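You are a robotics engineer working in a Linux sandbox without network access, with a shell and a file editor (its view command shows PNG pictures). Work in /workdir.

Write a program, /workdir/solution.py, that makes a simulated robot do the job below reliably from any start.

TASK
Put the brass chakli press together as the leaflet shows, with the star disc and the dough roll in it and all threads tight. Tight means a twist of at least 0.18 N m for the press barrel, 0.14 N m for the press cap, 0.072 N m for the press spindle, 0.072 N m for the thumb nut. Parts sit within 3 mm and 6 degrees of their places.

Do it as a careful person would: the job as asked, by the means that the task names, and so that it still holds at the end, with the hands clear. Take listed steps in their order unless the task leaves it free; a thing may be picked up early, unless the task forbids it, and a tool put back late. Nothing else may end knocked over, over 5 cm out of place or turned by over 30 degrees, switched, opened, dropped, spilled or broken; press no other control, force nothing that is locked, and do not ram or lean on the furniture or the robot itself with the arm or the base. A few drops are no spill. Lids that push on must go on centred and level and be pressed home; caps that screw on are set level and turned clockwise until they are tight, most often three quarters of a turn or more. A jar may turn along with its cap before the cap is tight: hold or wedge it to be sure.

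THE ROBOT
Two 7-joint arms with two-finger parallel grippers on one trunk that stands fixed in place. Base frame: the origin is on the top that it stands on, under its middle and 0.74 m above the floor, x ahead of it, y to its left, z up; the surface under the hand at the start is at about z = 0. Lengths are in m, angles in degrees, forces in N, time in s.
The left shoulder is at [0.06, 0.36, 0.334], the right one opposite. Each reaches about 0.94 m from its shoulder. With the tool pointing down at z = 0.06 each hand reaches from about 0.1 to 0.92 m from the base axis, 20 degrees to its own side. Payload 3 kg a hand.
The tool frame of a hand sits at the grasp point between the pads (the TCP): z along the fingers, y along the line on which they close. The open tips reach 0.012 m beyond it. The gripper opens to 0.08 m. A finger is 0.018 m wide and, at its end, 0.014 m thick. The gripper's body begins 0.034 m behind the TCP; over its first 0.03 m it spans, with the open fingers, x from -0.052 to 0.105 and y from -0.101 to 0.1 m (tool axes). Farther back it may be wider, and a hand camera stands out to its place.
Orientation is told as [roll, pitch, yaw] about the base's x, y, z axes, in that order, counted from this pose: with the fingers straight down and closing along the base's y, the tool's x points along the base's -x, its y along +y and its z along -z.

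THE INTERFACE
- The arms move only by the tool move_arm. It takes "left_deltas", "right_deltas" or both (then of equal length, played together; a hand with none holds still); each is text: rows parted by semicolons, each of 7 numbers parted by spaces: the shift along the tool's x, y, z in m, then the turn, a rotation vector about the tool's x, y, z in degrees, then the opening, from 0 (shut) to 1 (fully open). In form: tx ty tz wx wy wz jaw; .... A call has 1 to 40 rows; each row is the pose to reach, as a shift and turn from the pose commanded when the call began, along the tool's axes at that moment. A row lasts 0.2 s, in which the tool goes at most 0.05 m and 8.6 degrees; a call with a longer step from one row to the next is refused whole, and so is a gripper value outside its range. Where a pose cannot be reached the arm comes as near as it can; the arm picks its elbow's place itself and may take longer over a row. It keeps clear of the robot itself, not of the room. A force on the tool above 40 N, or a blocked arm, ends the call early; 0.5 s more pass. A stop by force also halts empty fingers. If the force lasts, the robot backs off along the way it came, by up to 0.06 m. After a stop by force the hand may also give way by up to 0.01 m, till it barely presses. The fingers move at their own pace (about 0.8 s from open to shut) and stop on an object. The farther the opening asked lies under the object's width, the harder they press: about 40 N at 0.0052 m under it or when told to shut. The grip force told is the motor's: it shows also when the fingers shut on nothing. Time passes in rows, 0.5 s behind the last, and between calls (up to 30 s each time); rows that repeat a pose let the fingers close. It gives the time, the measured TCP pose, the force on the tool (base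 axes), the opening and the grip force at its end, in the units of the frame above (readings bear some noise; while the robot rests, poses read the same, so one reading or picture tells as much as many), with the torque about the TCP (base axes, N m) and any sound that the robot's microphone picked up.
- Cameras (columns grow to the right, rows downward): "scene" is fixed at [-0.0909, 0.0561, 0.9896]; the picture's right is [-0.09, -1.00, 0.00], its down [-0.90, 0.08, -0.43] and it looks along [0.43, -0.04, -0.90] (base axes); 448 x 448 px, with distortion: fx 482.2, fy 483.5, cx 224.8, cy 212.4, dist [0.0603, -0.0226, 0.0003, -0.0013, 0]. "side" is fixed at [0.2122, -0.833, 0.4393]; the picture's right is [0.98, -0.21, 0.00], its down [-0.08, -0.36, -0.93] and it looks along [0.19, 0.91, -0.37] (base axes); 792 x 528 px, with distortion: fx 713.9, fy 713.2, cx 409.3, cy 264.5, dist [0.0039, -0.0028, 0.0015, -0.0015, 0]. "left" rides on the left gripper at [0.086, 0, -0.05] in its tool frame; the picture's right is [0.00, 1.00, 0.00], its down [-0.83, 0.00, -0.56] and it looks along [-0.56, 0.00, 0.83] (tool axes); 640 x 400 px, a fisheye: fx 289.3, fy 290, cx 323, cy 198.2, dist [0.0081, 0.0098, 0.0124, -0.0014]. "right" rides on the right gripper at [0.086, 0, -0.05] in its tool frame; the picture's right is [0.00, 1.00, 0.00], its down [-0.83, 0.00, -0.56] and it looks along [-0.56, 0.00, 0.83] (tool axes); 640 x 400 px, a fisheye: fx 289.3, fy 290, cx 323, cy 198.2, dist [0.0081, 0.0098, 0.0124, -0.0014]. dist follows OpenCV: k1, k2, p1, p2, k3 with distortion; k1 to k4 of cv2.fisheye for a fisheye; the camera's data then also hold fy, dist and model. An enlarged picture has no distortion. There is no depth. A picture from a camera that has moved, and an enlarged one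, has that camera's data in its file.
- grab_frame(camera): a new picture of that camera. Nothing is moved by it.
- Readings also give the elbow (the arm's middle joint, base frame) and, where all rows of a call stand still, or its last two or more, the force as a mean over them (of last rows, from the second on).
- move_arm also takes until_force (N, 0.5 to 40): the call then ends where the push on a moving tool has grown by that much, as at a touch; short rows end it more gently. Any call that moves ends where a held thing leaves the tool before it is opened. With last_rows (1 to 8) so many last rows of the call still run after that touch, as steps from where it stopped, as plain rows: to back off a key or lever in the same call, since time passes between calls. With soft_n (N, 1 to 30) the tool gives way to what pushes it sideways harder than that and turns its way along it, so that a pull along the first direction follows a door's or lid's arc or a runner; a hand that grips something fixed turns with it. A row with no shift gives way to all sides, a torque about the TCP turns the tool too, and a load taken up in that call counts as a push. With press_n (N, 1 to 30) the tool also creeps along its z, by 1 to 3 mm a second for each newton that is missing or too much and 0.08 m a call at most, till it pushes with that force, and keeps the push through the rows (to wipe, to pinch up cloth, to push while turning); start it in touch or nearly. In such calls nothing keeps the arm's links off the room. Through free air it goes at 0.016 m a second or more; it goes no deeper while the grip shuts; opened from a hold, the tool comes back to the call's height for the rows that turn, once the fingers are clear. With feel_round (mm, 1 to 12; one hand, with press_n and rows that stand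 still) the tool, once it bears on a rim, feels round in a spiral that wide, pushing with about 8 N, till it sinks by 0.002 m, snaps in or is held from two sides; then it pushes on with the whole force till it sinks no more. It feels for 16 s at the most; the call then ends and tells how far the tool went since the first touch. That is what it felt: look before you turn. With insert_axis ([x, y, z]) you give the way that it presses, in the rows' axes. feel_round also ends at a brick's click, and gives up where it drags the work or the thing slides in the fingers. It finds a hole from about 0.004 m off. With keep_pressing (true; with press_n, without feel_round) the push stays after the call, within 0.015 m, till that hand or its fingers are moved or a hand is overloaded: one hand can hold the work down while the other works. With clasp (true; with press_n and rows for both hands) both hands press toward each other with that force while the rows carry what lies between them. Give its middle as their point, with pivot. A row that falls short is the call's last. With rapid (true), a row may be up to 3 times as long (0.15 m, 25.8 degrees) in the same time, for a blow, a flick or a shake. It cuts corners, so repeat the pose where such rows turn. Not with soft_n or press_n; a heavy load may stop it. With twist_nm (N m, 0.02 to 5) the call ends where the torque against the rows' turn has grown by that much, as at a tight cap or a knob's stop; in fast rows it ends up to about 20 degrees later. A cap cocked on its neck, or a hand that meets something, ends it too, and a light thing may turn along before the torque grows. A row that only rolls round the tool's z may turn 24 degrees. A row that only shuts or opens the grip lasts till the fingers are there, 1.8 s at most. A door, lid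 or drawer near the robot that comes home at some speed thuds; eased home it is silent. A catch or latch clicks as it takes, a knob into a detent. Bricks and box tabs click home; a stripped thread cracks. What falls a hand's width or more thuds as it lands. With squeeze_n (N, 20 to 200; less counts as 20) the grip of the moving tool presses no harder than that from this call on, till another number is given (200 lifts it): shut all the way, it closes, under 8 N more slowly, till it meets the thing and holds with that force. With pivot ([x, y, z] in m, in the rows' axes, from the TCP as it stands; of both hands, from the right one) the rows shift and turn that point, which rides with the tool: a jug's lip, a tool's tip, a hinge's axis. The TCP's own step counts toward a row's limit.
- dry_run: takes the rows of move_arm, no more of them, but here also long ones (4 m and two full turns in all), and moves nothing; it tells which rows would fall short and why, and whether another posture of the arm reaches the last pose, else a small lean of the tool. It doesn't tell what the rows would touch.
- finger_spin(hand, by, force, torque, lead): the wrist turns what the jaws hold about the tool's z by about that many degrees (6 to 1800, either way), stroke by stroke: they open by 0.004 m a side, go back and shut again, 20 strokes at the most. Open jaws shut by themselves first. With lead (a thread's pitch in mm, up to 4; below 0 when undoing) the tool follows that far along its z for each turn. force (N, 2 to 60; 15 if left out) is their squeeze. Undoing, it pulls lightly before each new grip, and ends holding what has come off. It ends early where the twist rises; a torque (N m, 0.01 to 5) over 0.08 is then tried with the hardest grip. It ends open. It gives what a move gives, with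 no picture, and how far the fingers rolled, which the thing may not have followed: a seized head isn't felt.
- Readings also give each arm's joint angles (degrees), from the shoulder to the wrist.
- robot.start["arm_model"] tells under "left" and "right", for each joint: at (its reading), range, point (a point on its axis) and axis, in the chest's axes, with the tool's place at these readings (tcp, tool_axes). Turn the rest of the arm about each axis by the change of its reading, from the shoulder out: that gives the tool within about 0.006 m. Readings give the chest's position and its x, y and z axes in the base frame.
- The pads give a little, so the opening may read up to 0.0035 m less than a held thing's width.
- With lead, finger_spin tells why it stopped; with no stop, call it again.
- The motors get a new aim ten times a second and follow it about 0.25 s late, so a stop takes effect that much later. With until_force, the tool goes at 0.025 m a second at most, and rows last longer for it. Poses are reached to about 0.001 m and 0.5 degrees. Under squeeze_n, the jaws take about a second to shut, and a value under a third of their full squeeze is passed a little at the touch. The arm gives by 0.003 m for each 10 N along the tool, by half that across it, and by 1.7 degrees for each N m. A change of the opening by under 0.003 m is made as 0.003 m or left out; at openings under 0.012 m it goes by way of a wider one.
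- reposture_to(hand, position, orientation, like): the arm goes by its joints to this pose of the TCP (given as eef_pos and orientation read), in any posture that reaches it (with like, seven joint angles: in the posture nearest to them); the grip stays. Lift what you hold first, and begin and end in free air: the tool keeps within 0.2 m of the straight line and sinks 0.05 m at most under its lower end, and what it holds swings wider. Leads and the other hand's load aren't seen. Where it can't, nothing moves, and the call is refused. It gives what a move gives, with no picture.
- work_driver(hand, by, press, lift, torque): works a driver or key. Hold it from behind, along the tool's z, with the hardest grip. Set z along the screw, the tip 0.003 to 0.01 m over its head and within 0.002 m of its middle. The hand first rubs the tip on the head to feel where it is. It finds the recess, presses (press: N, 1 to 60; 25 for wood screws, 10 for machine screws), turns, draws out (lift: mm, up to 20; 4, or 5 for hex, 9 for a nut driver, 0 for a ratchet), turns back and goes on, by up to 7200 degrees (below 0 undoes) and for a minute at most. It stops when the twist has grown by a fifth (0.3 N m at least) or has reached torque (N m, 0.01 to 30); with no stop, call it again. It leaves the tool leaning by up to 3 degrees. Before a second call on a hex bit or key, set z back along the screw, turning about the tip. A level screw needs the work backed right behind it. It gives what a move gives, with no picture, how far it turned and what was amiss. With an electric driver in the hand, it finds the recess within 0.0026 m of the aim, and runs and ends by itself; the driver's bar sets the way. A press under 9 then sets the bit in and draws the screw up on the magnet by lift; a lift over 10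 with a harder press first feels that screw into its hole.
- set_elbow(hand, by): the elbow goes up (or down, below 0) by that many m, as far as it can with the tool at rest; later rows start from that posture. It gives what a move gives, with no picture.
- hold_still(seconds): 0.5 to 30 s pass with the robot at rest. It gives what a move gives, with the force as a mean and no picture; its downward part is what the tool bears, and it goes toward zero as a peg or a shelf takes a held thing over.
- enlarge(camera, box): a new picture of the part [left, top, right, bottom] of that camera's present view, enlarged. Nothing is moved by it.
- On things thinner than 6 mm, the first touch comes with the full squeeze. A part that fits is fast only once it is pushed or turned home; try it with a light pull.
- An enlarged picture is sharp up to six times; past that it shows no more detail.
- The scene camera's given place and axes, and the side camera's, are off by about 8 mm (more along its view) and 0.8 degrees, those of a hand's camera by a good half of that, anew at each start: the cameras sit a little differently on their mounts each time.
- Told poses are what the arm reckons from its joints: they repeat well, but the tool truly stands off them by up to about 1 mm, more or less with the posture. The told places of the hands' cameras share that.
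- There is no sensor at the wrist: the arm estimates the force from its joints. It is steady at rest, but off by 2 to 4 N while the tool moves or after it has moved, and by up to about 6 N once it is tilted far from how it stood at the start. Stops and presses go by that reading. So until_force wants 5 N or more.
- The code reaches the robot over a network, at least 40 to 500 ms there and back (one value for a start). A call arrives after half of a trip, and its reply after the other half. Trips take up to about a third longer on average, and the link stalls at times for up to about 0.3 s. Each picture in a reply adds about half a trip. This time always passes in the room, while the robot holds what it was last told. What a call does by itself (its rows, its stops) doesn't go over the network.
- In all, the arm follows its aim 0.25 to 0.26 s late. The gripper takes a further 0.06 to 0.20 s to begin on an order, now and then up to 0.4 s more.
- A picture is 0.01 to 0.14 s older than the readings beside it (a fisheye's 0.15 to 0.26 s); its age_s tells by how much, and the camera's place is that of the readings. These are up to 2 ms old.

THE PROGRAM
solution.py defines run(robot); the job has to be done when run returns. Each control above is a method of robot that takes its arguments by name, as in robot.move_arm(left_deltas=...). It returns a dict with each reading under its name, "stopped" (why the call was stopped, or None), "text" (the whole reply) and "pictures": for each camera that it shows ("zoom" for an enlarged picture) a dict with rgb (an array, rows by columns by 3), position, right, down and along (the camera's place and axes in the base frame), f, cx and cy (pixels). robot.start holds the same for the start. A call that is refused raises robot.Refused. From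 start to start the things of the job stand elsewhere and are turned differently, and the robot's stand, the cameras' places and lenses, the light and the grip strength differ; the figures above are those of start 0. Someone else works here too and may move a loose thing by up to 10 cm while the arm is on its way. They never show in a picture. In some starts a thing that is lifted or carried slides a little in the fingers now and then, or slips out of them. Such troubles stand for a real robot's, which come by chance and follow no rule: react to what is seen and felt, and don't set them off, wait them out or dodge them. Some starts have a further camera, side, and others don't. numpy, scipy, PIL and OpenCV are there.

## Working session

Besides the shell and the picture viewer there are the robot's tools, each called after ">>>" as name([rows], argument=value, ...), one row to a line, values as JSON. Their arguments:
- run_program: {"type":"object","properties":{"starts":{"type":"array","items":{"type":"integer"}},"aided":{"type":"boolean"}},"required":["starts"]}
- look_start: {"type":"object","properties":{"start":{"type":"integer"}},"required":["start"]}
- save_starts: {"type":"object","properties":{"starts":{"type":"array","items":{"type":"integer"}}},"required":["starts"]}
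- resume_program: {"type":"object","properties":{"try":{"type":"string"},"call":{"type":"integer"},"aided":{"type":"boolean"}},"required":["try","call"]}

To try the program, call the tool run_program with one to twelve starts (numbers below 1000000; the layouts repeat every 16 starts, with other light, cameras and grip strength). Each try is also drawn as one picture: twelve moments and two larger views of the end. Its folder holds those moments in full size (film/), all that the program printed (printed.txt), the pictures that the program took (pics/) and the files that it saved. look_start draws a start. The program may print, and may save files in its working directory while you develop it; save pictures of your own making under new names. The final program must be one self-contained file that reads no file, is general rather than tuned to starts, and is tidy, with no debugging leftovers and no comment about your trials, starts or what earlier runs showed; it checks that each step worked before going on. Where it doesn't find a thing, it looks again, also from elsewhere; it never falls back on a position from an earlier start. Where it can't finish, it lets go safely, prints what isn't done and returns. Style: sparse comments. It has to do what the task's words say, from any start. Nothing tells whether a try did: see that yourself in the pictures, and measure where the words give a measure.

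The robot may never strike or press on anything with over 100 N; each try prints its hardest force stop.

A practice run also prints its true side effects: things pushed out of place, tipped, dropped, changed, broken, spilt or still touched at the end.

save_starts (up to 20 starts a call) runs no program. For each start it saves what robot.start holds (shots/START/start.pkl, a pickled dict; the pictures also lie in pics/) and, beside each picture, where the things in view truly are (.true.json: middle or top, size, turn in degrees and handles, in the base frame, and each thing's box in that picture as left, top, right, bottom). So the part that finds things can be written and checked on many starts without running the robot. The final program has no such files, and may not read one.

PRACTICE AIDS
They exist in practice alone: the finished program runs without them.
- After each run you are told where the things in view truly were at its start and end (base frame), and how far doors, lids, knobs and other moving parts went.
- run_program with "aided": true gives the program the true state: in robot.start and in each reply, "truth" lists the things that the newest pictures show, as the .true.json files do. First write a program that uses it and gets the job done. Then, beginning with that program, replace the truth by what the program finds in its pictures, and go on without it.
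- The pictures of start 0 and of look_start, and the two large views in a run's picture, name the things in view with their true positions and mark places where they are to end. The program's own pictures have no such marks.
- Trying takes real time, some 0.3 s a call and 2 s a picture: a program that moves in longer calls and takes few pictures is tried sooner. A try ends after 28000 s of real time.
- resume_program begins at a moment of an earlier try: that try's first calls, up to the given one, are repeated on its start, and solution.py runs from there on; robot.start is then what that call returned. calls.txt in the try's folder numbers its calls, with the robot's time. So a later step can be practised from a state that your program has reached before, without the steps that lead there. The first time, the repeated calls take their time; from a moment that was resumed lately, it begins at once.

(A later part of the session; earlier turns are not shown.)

```bash
cd /workdir && cat src/i_job.py && cat dev/dbg.py dev/full.py dev/mk.sh dev/sum.sh
```

```text
# ---------------------------------------------------------------- knowing the table

LOOSE = (DISC, BARREL, DOUGH, PISTON, CAP, SPINDLE, CRANK, NUT)
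SURVEY_EYES = ((0.33, 0.42, 0.44), (0.5, 0.22, 0.44), (0.3, 0.02, 0.44))
ON_TABLE = ((0.02, 0.02, 0.0003), 0.05)
CLOSING_IN = np.r_[COARSE, FINE[3:]]


def spot_ring(views, low, high):
    """The likeliest place of the empty ring in each view, with a score."""
    found = []
    for view in views:
        plan = Plan([view], low, high, 3 * MM)
        found += plan.peaks([plan.match(RING, np.eye(4), [0.007], "brass", 0.006)], [np.eye(4)], 1, 0.03)
    return found


def variants(thing):
    """Other ways in which a part could lie and look much the same from afar."""
    shape, foot = thing.shape, thing.points[:, 2].min()
    if shape in (NUT, CRANK):
        rests = [(rest, yaw) for rest in shape.rests()
                 for yaw in ([0] if shape.turned and abs(rest[2, 2]) > 0.99 else range(0, 360, 60 if shape.turned else 180))]
        base = shift(*thing.middle[:2], foot) @ turn(EZ, heading(thing.where))
        return [thing] + [Thing(shape, base @ turn(EZ, yaw) @ rest) for rest, yaw in rests]
    return [thing]


def best_fit(fits):
    return max(fits, key=lambda t: t.quality)


class Scout:
    """Finds the things on the table and keeps track of them."""

    def __init__(self, robot):
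        readings = dict(robot.start)
        self.hands = [Hand(robot, name, readings) for name in HANDS]
        self.hands[0].other, self.hands[1].other = self.hands[::-1]
        self.room = Room(self.hands)
        self.busy = self.hands[0]

    def clear_the_view(self):
        for hand in self.hands:
            hand.opening = FULL_GAP
            hand.move(shift(z=max(0.0, 0.38 - hand.tool[2, 3])) @ hand.tool, pace=0.04)
        for hand in sorted(self.hands, key=lambda h: -h.side * h.tool[1, 3]):
            self.room.drive(hand, PARKED)

    def survey(self, hand, wide=None):
        """Views of one side of the table, from other places after each setback."""
        room, views, target = self.room, [], (0.3, hand.side * 0.22, 0)
        for x, y, z in SURVEY_EYES:
            eye = np.array((x, hand.side * y, z)) + 0.04 * room.whim(3) - 0.04 * room.whim(3)
            room.travel(hand, room.vantage(hand, [eye], target))
            hand.rest()
            views.append(hand.look(target, 0.25))
            if wide is not None:
                wide.append(hand.look(target, 1.0))
        return views

    def calibrate(self, hand, far):
        """Learns how the camera sits on the hand from views of the ring."""
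        seen = spot_ring(far, (0.1, -0.3), (0.46, 0.36))
        if not seen:
            raise Trouble("the ring is not in sight")
        place, views = max(seen, key=lambda s: s[0])[1][:3, 3], []
        for offset in ((0.03, hand.side * 0.07, 0.24), (0, 0, 0.125)):
            postures, cost = self.room.postures(hand, [[pointing_down(place + offset, -hand.side * 90)]])
            if not np.isfinite(cost[0]):
                raise Trouble(f"the {hand.name} hand cannot get over the ring")
            for roll in (-90, 0, 90)[::1 if not views else -1]:
                self.room.travel(hand, np.append(postures[0, 0, :6], hand.arm.easy[6] + roll))
                hand.rest()
                views.append(hand.look(place + (0, 0, 0.007), 0.05))
            seen = [where[:3, 3] for score, where in spot_ring(views, place[:2] - 0.06, place[:2] + 0.06) if score > 0.6]
            if len(seen) < len(views):
                raise Trouble("the ring is not where it was")
            place = np.mean(seen, axis=0)
        hand.mount = np.eye(4)
        ring = fit(Thing(RING, pose(place)), views, np.r_[12 * MM, COARSE], ON_TABLE, 0.15 * MM, calibrate=True)
        ring = fit(Thing(RING_FACE, ring.where), views, FINE[2:], ON_TABLE, 0.15 * MM, calibrate=True)
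        if ring.quality < 0.55:
            raise Trouble("the views of the ring do not agree")
        return Thing(RING, shift(*ring.where[:2, 3]), ring.quality)

    def take_stock(self, views, shapes):
        room = self.room
        plan = Plan(views, (0.07, -0.5), (0.56, 0.56), 2.5 * MM)
        plan.explain([room.leaflet, *room.press])
        found, chosen, wanted = [], [], [*shapes, DISC, DISC]
        for sought in (LOOSE[:-2], [CRANK], [NUT], LOOSE):
            for shape in sought:
                if wanted.count(shape) > sum(t.shape is shape and t.quality > 0.6 for t in chosen):
                    found += candidates(plan, shape, room.boards)
            chosen = choose(found, wanted, room.press)
            plan.explain([t for t in chosen if t.quality > 0.6])
            for view in views:
                view.others = [t for t in chosen if t.quality > 0.6]
        discs = sorted((t for t in chosen if t.shape is DISC), key=lambda t: -open_centre(t, views))
        for k, disc in enumerate(discs):
            if k or DISC not in shapes or open_centre(disc, views) < 0.4:
                disc.shape = SPARE
        room.things = [tidy_frame(t) for t in chosen]

    def get_to_know(self):
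        room, near, wide = self.room, [], []
        self.clear_the_view()
        for hand in self.hands:
            views = self.survey(hand, wide)
            learn_colours(hand, views)
            room.press = [self.calibrate(hand, views)]
            near += views
            self.busy = hand
        room.leaflet, room.boards = find_furniture(wide)
        self.take_stock(near, LOOSE)
        for thing in room.things:
            foot = shift(*thing.where[:2, 3], BOARD.height)
            if thing.shape in (DISC, SPARE) and thing.where[2, 3] > 0.017:
                room.stands.append(Thing(PEDESTAL, foot))
            if thing.shape is SPINDLE and lean(thing.where) < 10:
                room.stands.append(Thing(HOLDER, foot))

    def known(self, shape):
        for thing in self.room.things:
            if thing.shape is shape:
                return thing
        raise Trouble(f"the {shape.name} has not been found")

    def forget(self, shape):
        self.room.things = [t for t in self.room.things if t.shape is not shape]

    def note(self, thing):
        self.forget(thing.shape)
        self.room.things.append(tidy_frame(thing))
        return self.room.things[-1]

    def views_from(self, hand, postures, points, margin):
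        self.busy, views = hand, []
        for posture in postures:
            self.room.travel(hand, posture)
            hand.rest()
            views.append(self.room.look(hand, points(), margin))
        return views

    def close_views(self, hand, thing, margin=0.022, height=0.07):
        room = self.room
        poses = [pointing_down((*thing.middle[:2], thing.top + rise), yaw)
                 for rise in (height, height + 0.05) for yaw in range(0, 360, 40)]
        postures = room.circle(hand, poses, 100)
        if postures is None:
            eyes = thing.middle + np.vstack([ring_of(8, 0.1, 0.17), ring_of(8, 0.12, 0.26)])
            first = room.vantage(hand, eyes, thing.middle)
            taken = (hand.arm.forward(first)[0] @ LENS)[:3, 3]
            postures = first, room.vantage(hand, eyes[norm((eyes - taken)[:, :2]) > 0.1], thing.middle)
        return self.views_from(hand, postures, lambda: thing.points[::5], margin)

    def inspect(self, hand, thing):
        """Measures a part from near by, with the hand that is to take it."""
        views = self.close_views(hand, thing)
        best = best_fit(judge(fit(t, views, CLOSING_IN, (0.01, 20)), views) for t in variants(thing))
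        if best.quality < 0.3:
            raise Trouble(f"the {thing.shape.name} is not where it was")
        if best.shape is BARREL and bead_lead(best, views) < 1:
            best = flipped(best)
        if best.shape is not SPINDLE and lean(best.where) < 6:
            flat = judge(fit(level(best), views, FINE[1:], (0.002, (0.02, 0.02, 5))), views)
            best = flat if flat.quality > best.quality - 0.1 else best
        return self.note(best), views

    def press_top(self):
        """What is built so far, as one thing whose origin is the ring's."""
        ring, *rest = self.room.press
        outer = [t for t in self.room.press if t.shape not in (DISC, DOUGH, PISTON)]
        if len(outer) == 1:
            return Thing(FULL_RING if rest else RING, ring.where.copy())
        shape = stack([(t.shape, t.where[2, 3] - ring.where[2, 3]) for t in outer])
        return Thing(shape, pose(ring.where[:3, 3]) @ turn(EZ, heading(rest[-1].where)))

    def place_press(self, where):
        base = self.room.press[0].where[2, 3]
        for part in self.room.press:
            part.where = where @ shift(z=part.where[2, 3] - base)

    def locate_press(self, views, places=(), wobble=0.15 * MM):
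        """Fits the press where it was last seen and at some other places."""
        press, slack = self.press_top(), ((0.01, 0.01, 0.001), (0.05, 0.05, 10))
        fits = [fit(Thing(press.shape, place), views, CLOSING_IN, slack, wobble) for place in (press.where, *places)]
        seen = max(fits, key=lambda t: t.quality + 0.1 * (t is fits[0]))
        if not press.shape.turned:
            seen = best_fit(fit(seen.spun(yaw), views, COARSE[2:5], slack, wobble) for yaw in range(0, 360, 12))
            seen = fit(seen, views, FINE, slack, wobble)
        if seen.quality < 0.3:
            raise Trouble("the press is not where it was")
        base = ground(self.room.boards, seen.where[:3, 3])
        self.place_press(shift(*seen.where[:2, 3], base) @ turn(EZ, heading(seen.where)))
        return seen

    def search_press(self, views):
        press = self.press_top()
        plan = Plan(views, press.where[:2, 3] - 0.16, press.where[:2, 3] + 0.16, 2.5 * MM)
        heights = [z for z in (0.011, 0.03, 0.06, 0.09) if z < press.shape.height]
        peaks = plan.peaks([plan.match(press.shape, np.eye(4), heights, "brass", 0.006)], [np.eye(4)], 4, 0.03)
        places = [shift(z=ground(self.room.boards, where[:3, 3])) @ where for _, where in peaks]
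        self.locate_press(views, places, 0.7 * MM)


# ---------------------------------------------------------------- taking things

LOAD_SLACK = {CRANK: ((0.0007, 0.001, 0.004), (0.7, 1.0, 2.0)), DOUGH: ((0.0005, 0.0005, 0.002), 0.01)}


class Porter(Scout):
    """Picks parts up, and stands those upright that lie otherwise."""

    def plan_pick(self, thing, hands):
        """A working grip if the part stands fit for one, else a plan to move it."""
        hands = {hand: 0.5 * (hand is not self.busy) for hand in hands}
        pick = working_pick(self.room, thing, hands)
        return (thing, pick, None, None) if pick else plan_move(self.room, thing, hands)

    def likely_hand(self, thing):
        if thing.shape is not NUT:
            with contextlib.suppress(Trouble):
                return self.plan_pick(thing, self.hands)[1].hand
        workers = self.room.workers()
        return min(self.hands, key=lambda h: abs(norm((thing.middle - h.arm.shoulder)[:2]) - 0.55) + workers.get(h, 3) / 20)

    def pick_up(self, thing, pick, views):
        room, hand, shape = self.room, pick.hand, thing.shape
        hand.jaws(pick.opening)
        room.travel(hand, pick.postures[0])
        self.busy = hand
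        hand.rest()
        view = room.look(hand, thing.points[::5], 0.012)
        again = fit(thing, [view], FINE, (0.002, 1))
        if again.quality < 0.3 or norm(again.middle - thing.middle) > 0.003:
            raise Trouble(f"the {shape.name} is not where it was")
        tilt = 0.02 if lean(thing.where) < 0.3 else 2
        thing = fit(thing, [view, *views[-2:]], FINE[2:], (0.002, (tilt, tilt, 2)))
        if shape is DISC and pick.grip.back == SKIM:
            hand.creep(thing.where @ pick.grip.where @ shift(z=5 * MM), 5.0)
        elif hand.creep(thing.where @ pick.grip.where):
            raise Trouble(f"the hand met something on its way to the {shape.name}")
        (hand.hug if shape is DOUGH else hand.grasp)(pick.grip.width)
        hand.pick, hand.load = pick, thing.moved(inverse(hand.tool))
        hand.load.where[1, 3] -= apply(hand.load.where, pick.grip.where[:3, 3])[1]
        self.forget(shape)
        hand.move(shift(z=0.012) @ hand.tool, pace=0.006)
        hand.move(shift(z=0.058) @ hand.tool, pace=0.015)

    def measure_load(self, hand, views):
        """Finds how the load sits in the fingers, in which it may have slid down."""
        load, views = hand.load, [v.from_tool() for v in views]
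        slack = LOAD_SLACK.get(load.shape, ((0.004, 0.001, 0.004), (0.7, 5.0, 0.7)))
        squeeze = np.diag([1, hand.gap / hand.pick.grip.width if load.shape is DOUGH else 1, 1, 1])
        down, fits = hand.tool[2, :3] * (-1, 0, -1), []
        for slide in np.array([0, 4, 8, 12]) * MM:
            seen = fit(load.moved(pose(slide * down) @ squeeze), views, np.r_[COARSE[2:4], FINE[1:]], slack, 0.05 * MM)
            fits.append(replace(seen, quality=seen.quality - 8 * slide))
        seen = best_fit(fits)
        if seen.quality < 0.25:
            raise Trouble(f"the {load.shape.name} is not in the hand as it was")
        hand.load = load.moved(pose(seen.middle - load.middle)) if load.shape is DOUGH else seen

    def let_down(self, hand, tool):
        hand.creep(shift(z=0.6 * MM) @ tool, 6.0)
        thing = hand.held
        hand.release(0.014)
        hand.step(shift(z=-APPROACH), pace=0.015)
        self.note(settled(self.room, thing))

    def set_down(self, hand, place, postures):
        self.room.travel(hand, postures[0])
        hand.rest()
        self.measure_load(hand, [self.room.look(hand, hand.held.points[::5], 0.012)])
        self.let_down(hand, place @ inverse(hand.load.where))

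    def put_away(self, hand):
        """Sets the load down on a free spot, or else lowers it where it is."""
        held, pick = hand.held, replace(hand.pick, postures=[hand.joints])
        if pick.rest is None:
            pick.grip = replace(pick.grip, where=inverse(hand.load.where))
            pick.rest = grounded(held.shape, level(held).where)
        for _, place, postures in plan_set_down(self.room, pick, held)[:2]:
            try:
                self.room.travel(hand, postures[0])
            except Trouble:
                if hand.load is None:
                    raise
            else:
                return self.let_down(hand, place @ inverse(hand.load.where))
        self.let_down(hand, shift(z=-airborne(self.room.boards, hand.held)) @ hand.tool)

    def fetch(self, shape):
        """Ends with the part lifted in a working grip."""
        for _ in range(5):
            hand = self.likely_hand(self.known(shape))
            hand.jaws(FULL_GAP)
            thing, views = self.inspect(hand, self.known(shape))
            thing, pick, place, postures = self.plan_pick(thing, self.hands)
            if pick.hand is not hand:
                pick.hand.jaws(FULL_GAP)
                thing, views = self.inspect(pick.hand, thing)
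                thing, pick, place, postures = self.plan_pick(thing, [pick.hand])
            self.pick_up(thing, pick, views)
            if place is None:
                return
            self.set_down(pick.hand, place, postures)
        raise Trouble(f"the {shape.name} will not stand upright")


# ---- development helpers (not part of the final program)
import pickle, time, os, sys
np.set_printoptions(precision=4, suppress=True, linewidth=220)
TRUTH = {}
CALLS = [0]
VIEWS = [0]
_call = Hand.call
def _logged(self, control, **a):
    CALLS[0] += 1
    try:
        r = _call(self, control, **a)
    except Trouble as e:
        log('   #%d %s REFUSED %s like %s now %s' % (CALLS[0], control, e, np.round(a.get('like', 0)), state(self))); raise
    for t in r.get('truth', []): TRUTH[t['name']] = t
    if control not in ('enlarge', 'dry_run'):
        opts = {k: v for k, v in a.items() if not k.endswith('deltas') and k not in ('hand', 'position', 'orientation', 'like')}
        last = [v.split('; ') for k, v in a.items() if k.endswith('deltas')]
        last = '%d rows to %s' % (len(last[0]), ' '.join('%g' % round(float(x), 4 if i < 3 else 2) for i, x in enumerate(last[0][-1].split()))) if last else ''
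        log('   #%d %s %s %s -> %s' % (CALLS[0], control, last, opts or '', state(self, r)), quiet=True)
    elif control == 'dry_run':
        log('   #%d dry_run %s' % (CALLS[0], r['text']), quiet=True)
    return r
Hand.call = _logged
_STD = ('eef_pos', 'orientation', 'contact_force', 'wrist_torque', 'finger_gap', 'grip_force', 'joint angles', 'elbow', 'mean force')
def state(h, r=None):
    L = h.readings; n = h.name
    extra = {k: v for k, v in (r or {}).items() if not k.endswith(_STD) and not k.startswith('chest') and 'joints allow' not in k and k not in ('time', 'text', 'truth', 'pictures', 'stopped')}
    extra = {k: str(v)[:150] for k, v in extra.items() if not k.startswith(('head pan', 'stopped', 'stops so', 'taken'))}
    return '%s t%.1f p%s o%s F%s Tz%.2f gap%.4f g%.1f q%s %s %s' % (n[0], L['time'], L[n+'_eef_pos'], L[n+'_orientation'], L[n+'_contact_force'], h.roll_torque, h.gap, L[n+'_grip_force'], [round(a) for a in L[n+'_joint angles']], ('STOP ' + L['stopped'].replace('the commanded pose', 'cmd')[8:120]) if L['stopped'] else '', extra or '')
def log(*a, quiet=True):
    with open('log.txt', 'a') as f: print(*a, file=f)
    if not quiet: print(*a)
_look = Hand.look
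def _saved_look(self, *a, **k):
    v = _look(self, *a, **k); VIEWS[0] += 1; v.number = VIEWS[0]
    pickle.dump(dict(rgb=cv2.imencode('.png', v.rgb)[1], f=v.f, centre=v.centre, hand=self.name, mount=self.mount, tool=v.tool, gap=v.gap, shades=v.shades, others=[(t.shape.name, t.where) for t in v.others], colours=self.colours, joints=self.joints, truth=dict(TRUTH), call=CALLS[0]), open('v%03d.pkl' % VIEWS[0], 'wb'))
    log('   #%d view %d' % (CALLS[0], VIEWS[0]))
    return v
Hand.look = _saved_look
def truth(name):
    return [t for n, t in TRUTH.items() if name in n and 'board' not in n and 'leaflet' not in n][0]
def make_hands(robot):
    for t in robot.start.get('truth', []): TRUTH[t['name']] = t
    readings = dict(robot.start)
    L, R = Hand(robot, 'left', readings), Hand(robot, 'right', readings)
    L.other, R.other = R, L
    return L, R
def best_q(h, T):
    q, s = h.arm.postures([T]); i = s[0].argmin()
    return q[0, i] if np.isfinite(s[0, i]) else None
SHAPES = {s.name: s for s in (RING, DISC, SPARE, BARREL, DOUGH, PISTON, CAP, SPINDLE, CRANK, NUT, BOARD, HOLDER, PEDESTAL, LEAFLET)}
def desc(t):
    return '%-10s foot %s lean %.1f axis %s head %.1f q %.2f' % (t.shape.name, np.round(t.where[:3, 3]*1000, 1), lean(t.where), np.round(t.where[:3, 2], 3), heading(t.where), t.quality)
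def _pack(t): return None if t is None else (t.shape.name, t.where.copy(), t.quality)
def _unpack(p): return None if p is None else Thing(SHAPES[p[0]], p[1], p[2])
def checkpoint(job, name):
    job.hands[0].rest(); r = job.room
    d = dict(call=CALLS[0], views=VIEWS[0], busy=job.busy and job.busy.name, leaflet=_pack(r.leaflet), truth=dict(TRUTH),
             lists={k: [_pack(t) for t in getattr(r, k)] for k in ('boards', 'stands', 'things', 'press')},
             extra={k: v for k, v in vars(job).items() if k not in ('hands', 'room', 'busy')},
             hands=[dict(mount=h.mount, colours=h.colours, opening=h.opening, load=_pack(h.load), arm=vars(h.arm), lens=h.lens, picture_size=h.picture_size, side=h.side) for h in job.hands])
    pickle.dump(d, open('state_%s.pkl' % name, 'wb')); log('CHECKPOINT', name, 'call', CALLS[0], 't', job.hands[0].readings['time'])
def restore(robot, run, name):
    d = pickle.load(open('/workdir/runs/%s/state_%s.pkl' % (run, name), 'rb'))
    job = Builder.__new__(Builder); readings = dict(robot.start); job.hands = []
    for n, hd in zip(HANDS, d['hands']):
        h = Hand.__new__(Hand); vars(h).update(hd); h.sunk = 0.0; h.pick = None; h.robot, h.name, h.readings, h.load = robot, n, readings, _unpack(hd['load'])
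        arm = Kinematics.__new__(Kinematics); vars(arm).update(hd['arm']); arm.link_of, arm.centres, arm.radii = arm._link_balls(); h.arm = arm; job.hands.append(h)
    job.hands[0].other, job.hands[1].other = job.hands[::-1]
    job.room = Room(job.hands); job.room.leaflet = _unpack(d['leaflet']); vars(job).update(d['extra'])
    for k, v in d['lists'].items(): setattr(job.room, k, [_unpack(p) for p in v])
    job.busy = job.hands[HANDS.index(d['busy'])]; CALLS[0], VIEWS[0] = d['call'], d['views']; TRUTH.update(d['truth'])
    return job
def _trace(cls, name):
    f = getattr(cls, name)
    def g(self, *a, **k):
        t0 = time.process_time(); log('>> %s %s' % (name, ' '.join(getattr(getattr(x, 'shape', None), 'name', '') or getattr(x, 'name', '') for x in a)))
        try: r = f(self, *a, **k)
        except Trouble as e: log('<< %s TROUBLE %s' % (name, e)); raise
        out = [x for x in (r if isinstance(r, tuple) else (r,)) if isinstance(x, (Thing, Pick))]
        if name == 'feel_twist': log('TWIST P%d %.3f' % (a[1], r))
        if name == 'measure_load': out = [a[0].load]
        if name == 'take_stock': out = self.room.things
        log('<< %s %.1fs %s' % (name, time.process_time()-t0, ('\n      ' if len(out) > 2 else ' | ').join(desc(x) if isinstance(x, Thing) else 'pick %s cost %.1f around %d slant %d open %.0f' % (x.hand.name, x.cost, x.grip.around, x.grip.slant, x.opening*1000) for x in out)))
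        return r
    setattr(cls, name, g)
for _c in (Scout, Porter, Builder):
    for _n in [n for n, f in vars(_c).items() if callable(f) and n not in ('__init__', 'known', 'note', 'forget', 'holding', 'press_top', 'place_press', 'views_from', 'close_views', 'axis', 'foot', 'work_points', 'lower', 'fresh_hold', 'wind_back', 'recentre')]: _trace(_c, _n)
_fit = fit
def fit(thing, views, *a, **k):
    r = _fit(thing, views, *a, **k)
    if sys._getframe(1).f_code.co_name not in ('refit', 'find_furniture', 'locate_press', '<genexpr>', '<listcomp>'): log('      fit(%s) %s' % (sys._getframe(1).f_code.co_name, desc(r)))
    return r
def tell(h, *names):
    h.call('grab_frame', camera='scene') if 0 else h.look(h.tool[:3, 3] - (0, 0, 0.03), 0.07)
    for n in names:
        t = truth(n); log('  truth', {k: v for k, v in t.items() if k not in ('size', 'box')}, quiet=False)
def truths():
    out = []
    for n, t in TRUTH.items():
        if 'board' in n or 'leaflet' in n or 'tilt' not in t: continue
        out.append('%s %s t%s z%s' % (n.replace('press ', ''), [round(1000*x) for x in t['centre'][:2]], t['tilt'], [round(1000*x) for x in t['foot_top_z']]))
    return ' | '.join(out)
_complete, _begin, _recover = Builder.complete, Builder.begin, Builder.recover
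def complete(self, step):
    _complete(self, step); checkpoint(self, step.shape.name.split()[0]); log('TRUTH', truths())
def begin(self):
    _begin(self); checkpoint(self, 'known'); log('TRUTH', truths())
def recover(self, step):
    log('TRUTH', truths()); return _recover(self, step)
Builder.complete, Builder.begin, Builder.recover = complete, begin, recover
def resume(robot, run, name):
    builder = restore(robot, run, name)
    try:
        for step in STEPS[len(builder.room.press) - 1:]: builder.complete(step)
        print('The press is together')
    except Trouble as trouble: print('Stopped', trouble)
    builder.finish()
#!/bin/bash
cd /workdir; cat src/*.py dev/dbg.py "$@" > solution.py; python3 -m py_compile solution.py && date
#!/bin/bash
# sum.sh RUN... : one screen per run
for r in "$@"; do echo "== $r"; grep -h "TWIST\|TROUBLE\|CHECKPOINT\|<< examine\|STOP.*force on the tool.*above\|sound" /workdir/runs/$r/log.txt | sed 's/axis \[[^]]*\]//; s/  */ /g' | awk '/TROUBLE/{k=$0; sub(/^<< [a-z_]* /,"",k); if(k==last) next; last=k} !/TROUBLE/{last=""} {print}' | cut -c1-150; done
```

```bash
cd /workdir && dev/mk.sh dev/full.py && cat dev/full.py && ls runs | tail -5 && df -h /workdir | tail -1
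```

```text
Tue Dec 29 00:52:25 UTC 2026
def truths():
    out = []
    for n, t in TRUTH.items():
        if 'board' in n or 'leaflet' in n or 'tilt' not in t: continue
        out.append('%s %s t%s z%s' % (n.replace('press ', ''), [round(1000*x) for x in t['centre'][:2]], t['tilt'], [round(1000*x) for x in t['foot_top_z']]))
    return ' | '.join(out)
_complete, _begin, _recover = Builder.complete, Builder.begin, Builder.recover
def complete(self, step):
    _complete(self, step); checkpoint(self, step.shape.name.split()[0]); log('TRUTH', truths())
def begin(self):
    _begin(self); checkpoint(self, 'known'); log('TRUTH', truths())
def recover(self, step):
    log('TRUTH', truths()); return _recover(self, step)
Builder.complete, Builder.begin, Builder.recover = complete, begin, recover
def resume(robot, run, name):
    builder = restore(robot, run, name)
    try:
        for step in STEPS[len(builder.room.press) - 1:]: builder.complete(step)
        print('The press is together')
    except Trouble as trouble: print('Stopped', trouble)
    builder.finish()
043_start3
044_start3
045_start3
046_start3
047_start3
/dev/vda        252G  4.0G   78G   5% /
```

>>> run_program(starts=[9,1,3,4], aided=true)

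```text
start 9: the program ran to its end; ended at 624 s after 422 calls; force stops 9, the hardest at 40 N; side effects: none; picture: runs/048_start9/film.png
truly, at the start (base frame, m): press ring middle [0.285, 0.03, 0.007], turned -90.0 degrees; star disc middle [0.365, 0.245, 0.023], turned -90.0 degrees; dough roll middle [0.212, 0.251, 0.033], turned 168.0 degrees; press piston middle [0.284, 0.273, 0.025], turned -36.0 degrees; press crank middle [0.306, -0.337, 0.01], turned -173.0 degrees; press barrel middle [0.4, -0.101, 0.033], turned -60.0 degrees; press cap middle [0.232, -0.165, 0.022], turned -161.0 degrees; press spindle middle [0.36, -0.25, 0.059], turned 90.0 degrees; thumb nut middle [0.436, -0.169, 0.011], turned 97.0 degrees; chakli press leaflet middle [0.569, 0.067, 0.133], turned -91.0 degrees; sieve disc middle [0.365, 0.175, 0.023], turned -90.0 degrees; white crank board middle [0.305, -0.185, 0.022], turned -90.0 degrees; ribbon disc middle [0.365, 0.315, 0.023], turned -90.0 degrees; white disc board middle [0.305, 0.245, 0.011], turned -90.0 degrees; checked cloth middle [0.521, 0.495, 0.018], its own corners [[0.556, 0.396, 0.001], [0.459, 0.438, 0.001], [0.415, 0.445, 0.002], [0.58, 0.636, 0.004]], 29% lying open
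truly, at the end (base frame, m): press ring middle [0.285, 0.039, 0.007], turned 60.0 degrees; star disc middle [0.285, 0.039, 0.004], turned -65.0 degrees; dough roll middle [0.212, 0.251, 0.033], turned 168.0 degrees; press piston middle [0.246, 0.186, 0.025], turned -36.0 degrees; press crank middle [0.306, -0.337, 0.01], turned -173.0 degrees; press barrel middle [0.285, 0.039, 0.05], turned -18.0 degrees; press cap middle [0.232, -0.165, 0.022], turned -161.0 degrees; press spindle middle [0.36, -0.25, 0.059], turned 90.0 degrees; thumb nut middle [0.436, -0.169, 0.011], turned 97.0 degrees
Setback: the right hand was stopped: stopped in row 1 (right hand): the force on the tool passed its limit at 40 N (the readings are from after the stop); the commanded pose is now the measured one.
Setback: the right hand was stopped: stopped in row 4 (right hand): the force on the tool passed its limit at 40 N (the readings are from after the stop); the commanded pose is now the measured one.
Setback: the right hand was stopped: stopped in row 4 (right hand): the force on the tool passed its limit at 40 N (the readings are from after the stop); the commanded pose is now the measured one.
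Setback: the right hand was stopped: stopped in row 4 (right hand): the force on the tool passed its limit at 40 N (the readings are from after the stop); the commanded pose is now the measured one.
Setback: the right hand was stopped: stopped in row 4 (right hand): the force on the tool passed its limit at 40 N (the readings are from after the stop); the commanded pose is now the measured one.
Setback: the right hand was stopped: stopped in row 4 (right hand): the force on the tool passed its limit at 40 N (the readings are from after the stop); the commanded pose is now the measured one.
Setback: the right hand was stopped: stopped in row 4 (right hand): the force on the tool passed its limit at 40 N (the readings are from after the stop); the commanded pose is now the measured one.
Setback: the right hand was stopped: stopped in row 4 (right hand): the force on the tool passed its limit at 40 N (the readings are from after the stop); the commanded pose is now the measured one.
Stopped, as the barrel could not be fitted. Not done: barrel, dough roll, piston, cap, spindle, crank, thumb nut.

start 1: the program ran to its end; ended at 1409 s after 929 calls; force stops 0; side effects: press dough broken; picture: runs/048_start1/film.png
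truly, at the start (base frame, m): press ring middle [0.285, 0.13, 0.007], turned -90.0 degrees; star disc middle [0.365, 0.345, 0.023], turned -90.0 degrees; dough roll middle [0.249, 0.357, 0.033], turned -167.0 degrees; press piston middle [0.29, 0.432, 0.025], turned 76.0 degrees; press crank middle [0.227, -0.101, 0.03], turned 18.0 degrees; press barrel middle [0.338, -0.219, 0.03], turned -123.0 degrees; press cap middle [0.238, 0.006, 0.022], turned -133.0 degrees; press spindle middle [0.36, -0.15, 0.059], turned 90.0 degrees; thumb nut middle [0.282, -0.212, 0.009], turned 71.0 degrees; chakli press leaflet middle [0.552, 0.065, 0.133], turned -88.0 degrees; sieve disc middle [0.365, 0.275, 0.023], turned -90.0 degrees; ribbon disc middle [0.365, 0.415, 0.023], turned -90.0 degrees; white crank board middle [0.305, -0.085, 0.022], turned -90.0 degrees; white disc board middle [0.305, 0.345, 0.011], turned -90.0 degrees; checked cloth middle [0.521, 0.595, 0.018], its own corners [[0.556, 0.496, 0.001], [0.459, 0.538, 0.001], [0.415, 0.545, 0.002], [0.58, 0.735, 0.004]], 29% lying open
truly, at the end (base frame, m): press ring middle [0.299, 0.129, 0.007], turned -102.0 degrees; star disc middle [0.299, 0.128, 0.004], turned 139.0 degrees; dough roll middle [0.299, 0.129, 0.03], turned -131.0 degrees; press piston middle [0.3, 0.13, 0.071], turned 171.0 degrees; press crank middle [0.277, 0.11, 0.191], turned -139.0 degrees; press barrel middle [0.299, 0.129, 0.05], turned 57.0 degrees; press cap middle [0.299, 0.129, 0.099], turned 174.0 degrees; press spindle middle [0.299, 0.129, 0.139], turned -47.0 degrees; thumb nut middle [0.299, 0.129, 0.191], turned 128.0 degrees
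Setback: the cap does not get tight.
Setback: the cap is not in its place.
The press is together and its threads are tight.

start 3: the program ran to its end; ended at 1256 s after 777 calls; force stops 0; side effects: none; picture: runs/048_start3/film.png
truly, at the start (base frame, m): press ring middle [0.285, 0.03, 0.007], turned -90.0 degrees; star disc middle [0.365, 0.254, 0.023], turned -90.0 degrees; dough roll middle [0.232, 0.316, 0.033], turned -101.0 degrees; press piston middle [0.304, 0.284, 0.025], turned -5.0 degrees; press crank middle [0.252, -0.252, 0.03], turned -11.0 degrees; press barrel middle [0.353, -0.091, 0.033], turned 124.0 degrees; press cap middle [0.211, -0.161, 0.022], turned 145.0 degrees; press spindle middle [0.366, -0.251, 0.059], turned 87.0 degrees; thumb nut middle [0.241, -0.314, 0.011], turned -4.0 degrees; chakli press leaflet middle [0.563, 0.098, 0.133], turned -95.0 degrees; sieve disc middle [0.365, 0.184, 0.023], turned -90.0 degrees; white disc board middle [0.305, 0.254, 0.011], turned -90.0 degrees; ribbon disc middle [0.366, 0.324, 0.023], turned -90.0 degrees; white crank board middle [0.315, -0.183, 0.022], turned -93.0 degrees
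truly, at the end (base frame, m): press ring middle [0.288, 0.024, 0.007], turned -35.0 degrees; star disc middle [0.288, 0.026, 0.004], turned -160.0 degrees; dough roll middle [0.288, 0.025, 0.03], turned -167.0 degrees; press piston middle [0.288, 0.025, 0.071], turned -21.0 degrees; press crank middle [0.299, -0.002, 0.191], turned -66.0 degrees; press barrel middle [0.288, 0.024, 0.05], turned -131.0 degrees; press cap middle [0.288, 0.024, 0.099], turned 58.0 degrees; press spindle middle [0.288, 0.024, 0.139], turned -61.0 degrees; thumb nut middle [0.288, 0.024, 0.191], turned -109.0 degrees
The press is together and its threads are tight.

start 4: the program ran to its end; ended at 612 s after 433 calls; force stops 9, the hardest at 40 N; side effects: none; picture: runs/048_start4/film.png
truly, at the start (base frame, m): press ring middle [0.285, 0.03, 0.007], turned -90.0 degrees; star disc middle [0.365, 0.245, 0.023], turned -90.0 degrees; dough roll middle [0.278, 0.282, 0.033], turned -110.0 degrees; press piston middle [0.249, 0.353, 0.025], turned 41.0 degrees; press crank middle [0.19, -0.248, 0.03], turned 59.0 degrees; press barrel middle [0.325, -0.109, 0.033], turned 25.0 degrees; press cap middle [0.204, -0.097, 0.022], turned 91.0 degrees; press spindle middle [0.36, -0.25, 0.059], turned 90.0 degrees; thumb nut middle [0.394, -0.048, 0.011], turned 2.0 degrees; chakli press leaflet middle [0.549, -0.083, 0.133], turned -84.0 degrees; checked cloth middle [0.521, 0.495, 0.018], its own corners [[0.556, 0.396, 0.001], [0.459, 0.438, 0.001], [0.415, 0.445, 0.002], [0.58, 0.636, 0.004]], 29% lying open; ribbon disc middle [0.365, 0.315, 0.023], turned -90.0 degrees; sieve disc middle [0.365, 0.175, 0.023], turned -90.0 degrees; white disc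 board middle [0.305, 0.245, 0.011], turned -90.0 degrees; white crank board middle [0.305, -0.185, 0.022], turned -90.0 degrees
truly, at the end (base frame, m): press ring middle [0.289, 0.026, 0.007], turned 161.0 degrees; star disc middle [0.288, 0.025, 0.004], turned 37.0 degrees; dough roll middle [0.278, 0.282, 0.033], turned -110.0 degrees; press piston middle [0.249, 0.353, 0.025], turned 41.0 degrees; press crank middle [0.19, -0.248, 0.03], turned 59.0 degrees; press barrel middle [0.289, 0.026, 0.05], turned 52.0 degrees; press cap middle [0.204, -0.097, 0.022], turned 91.0 degrees; press spindle middle [0.36, -0.25, 0.059], turned 90.0 degrees; thumb nut middle [0.394, -0.048, 0.011], turned 2.0 degrees
Setback: the left hand was stopped: stopped in row 4 (left hand): the force on the tool passed its limit at 40 N (the readings are from after the stop); the commanded pose is now the measured one.
Setback: the left hand was stopped: stopped in row 4 (left hand): the force on the tool passed its limit at 40 N (the readings are from after the stop); the commanded pose is now the measured one.
Setback: the left hand was stopped: stopped in row 4 (left hand): the force on the tool passed its limit at 40 N (the readings are from after the stop); the commanded pose is now the measured one.
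Setback: the left hand was stopped: stopped in row 4 (left hand): the force on the tool passed its limit at 40 N (the readings are from after the stop); the commanded pose is now the measured one.
Setback: the left hand was stopped: stopped in row 4 (left hand): the force on the tool passed its limit at 40 N (the readings are from after the stop); the commanded pose is now the measured one.
Setback: the left hand was stopped: stopped in row 4 (left hand): the force on the tool passed its limit at 40 N (the readings are from after the stop); the commanded pose is now the measured one.
Setback: the left hand was stopped: stopped in row 4 (left hand): the force on the tool passed its limit at 40 N (the readings are from after the stop); the commanded pose is now the measured one.
Setback: the left hand was stopped: stopped in row 4 (left hand): the force on the tool passed its limit at 40 N (the readings are from after the stop); the commanded pose is now the measured one.
Stopped, as the barrel could not be fitted. Not done: barrel, dough roll, piston, cap, spindle, crank, thumb nut.
```

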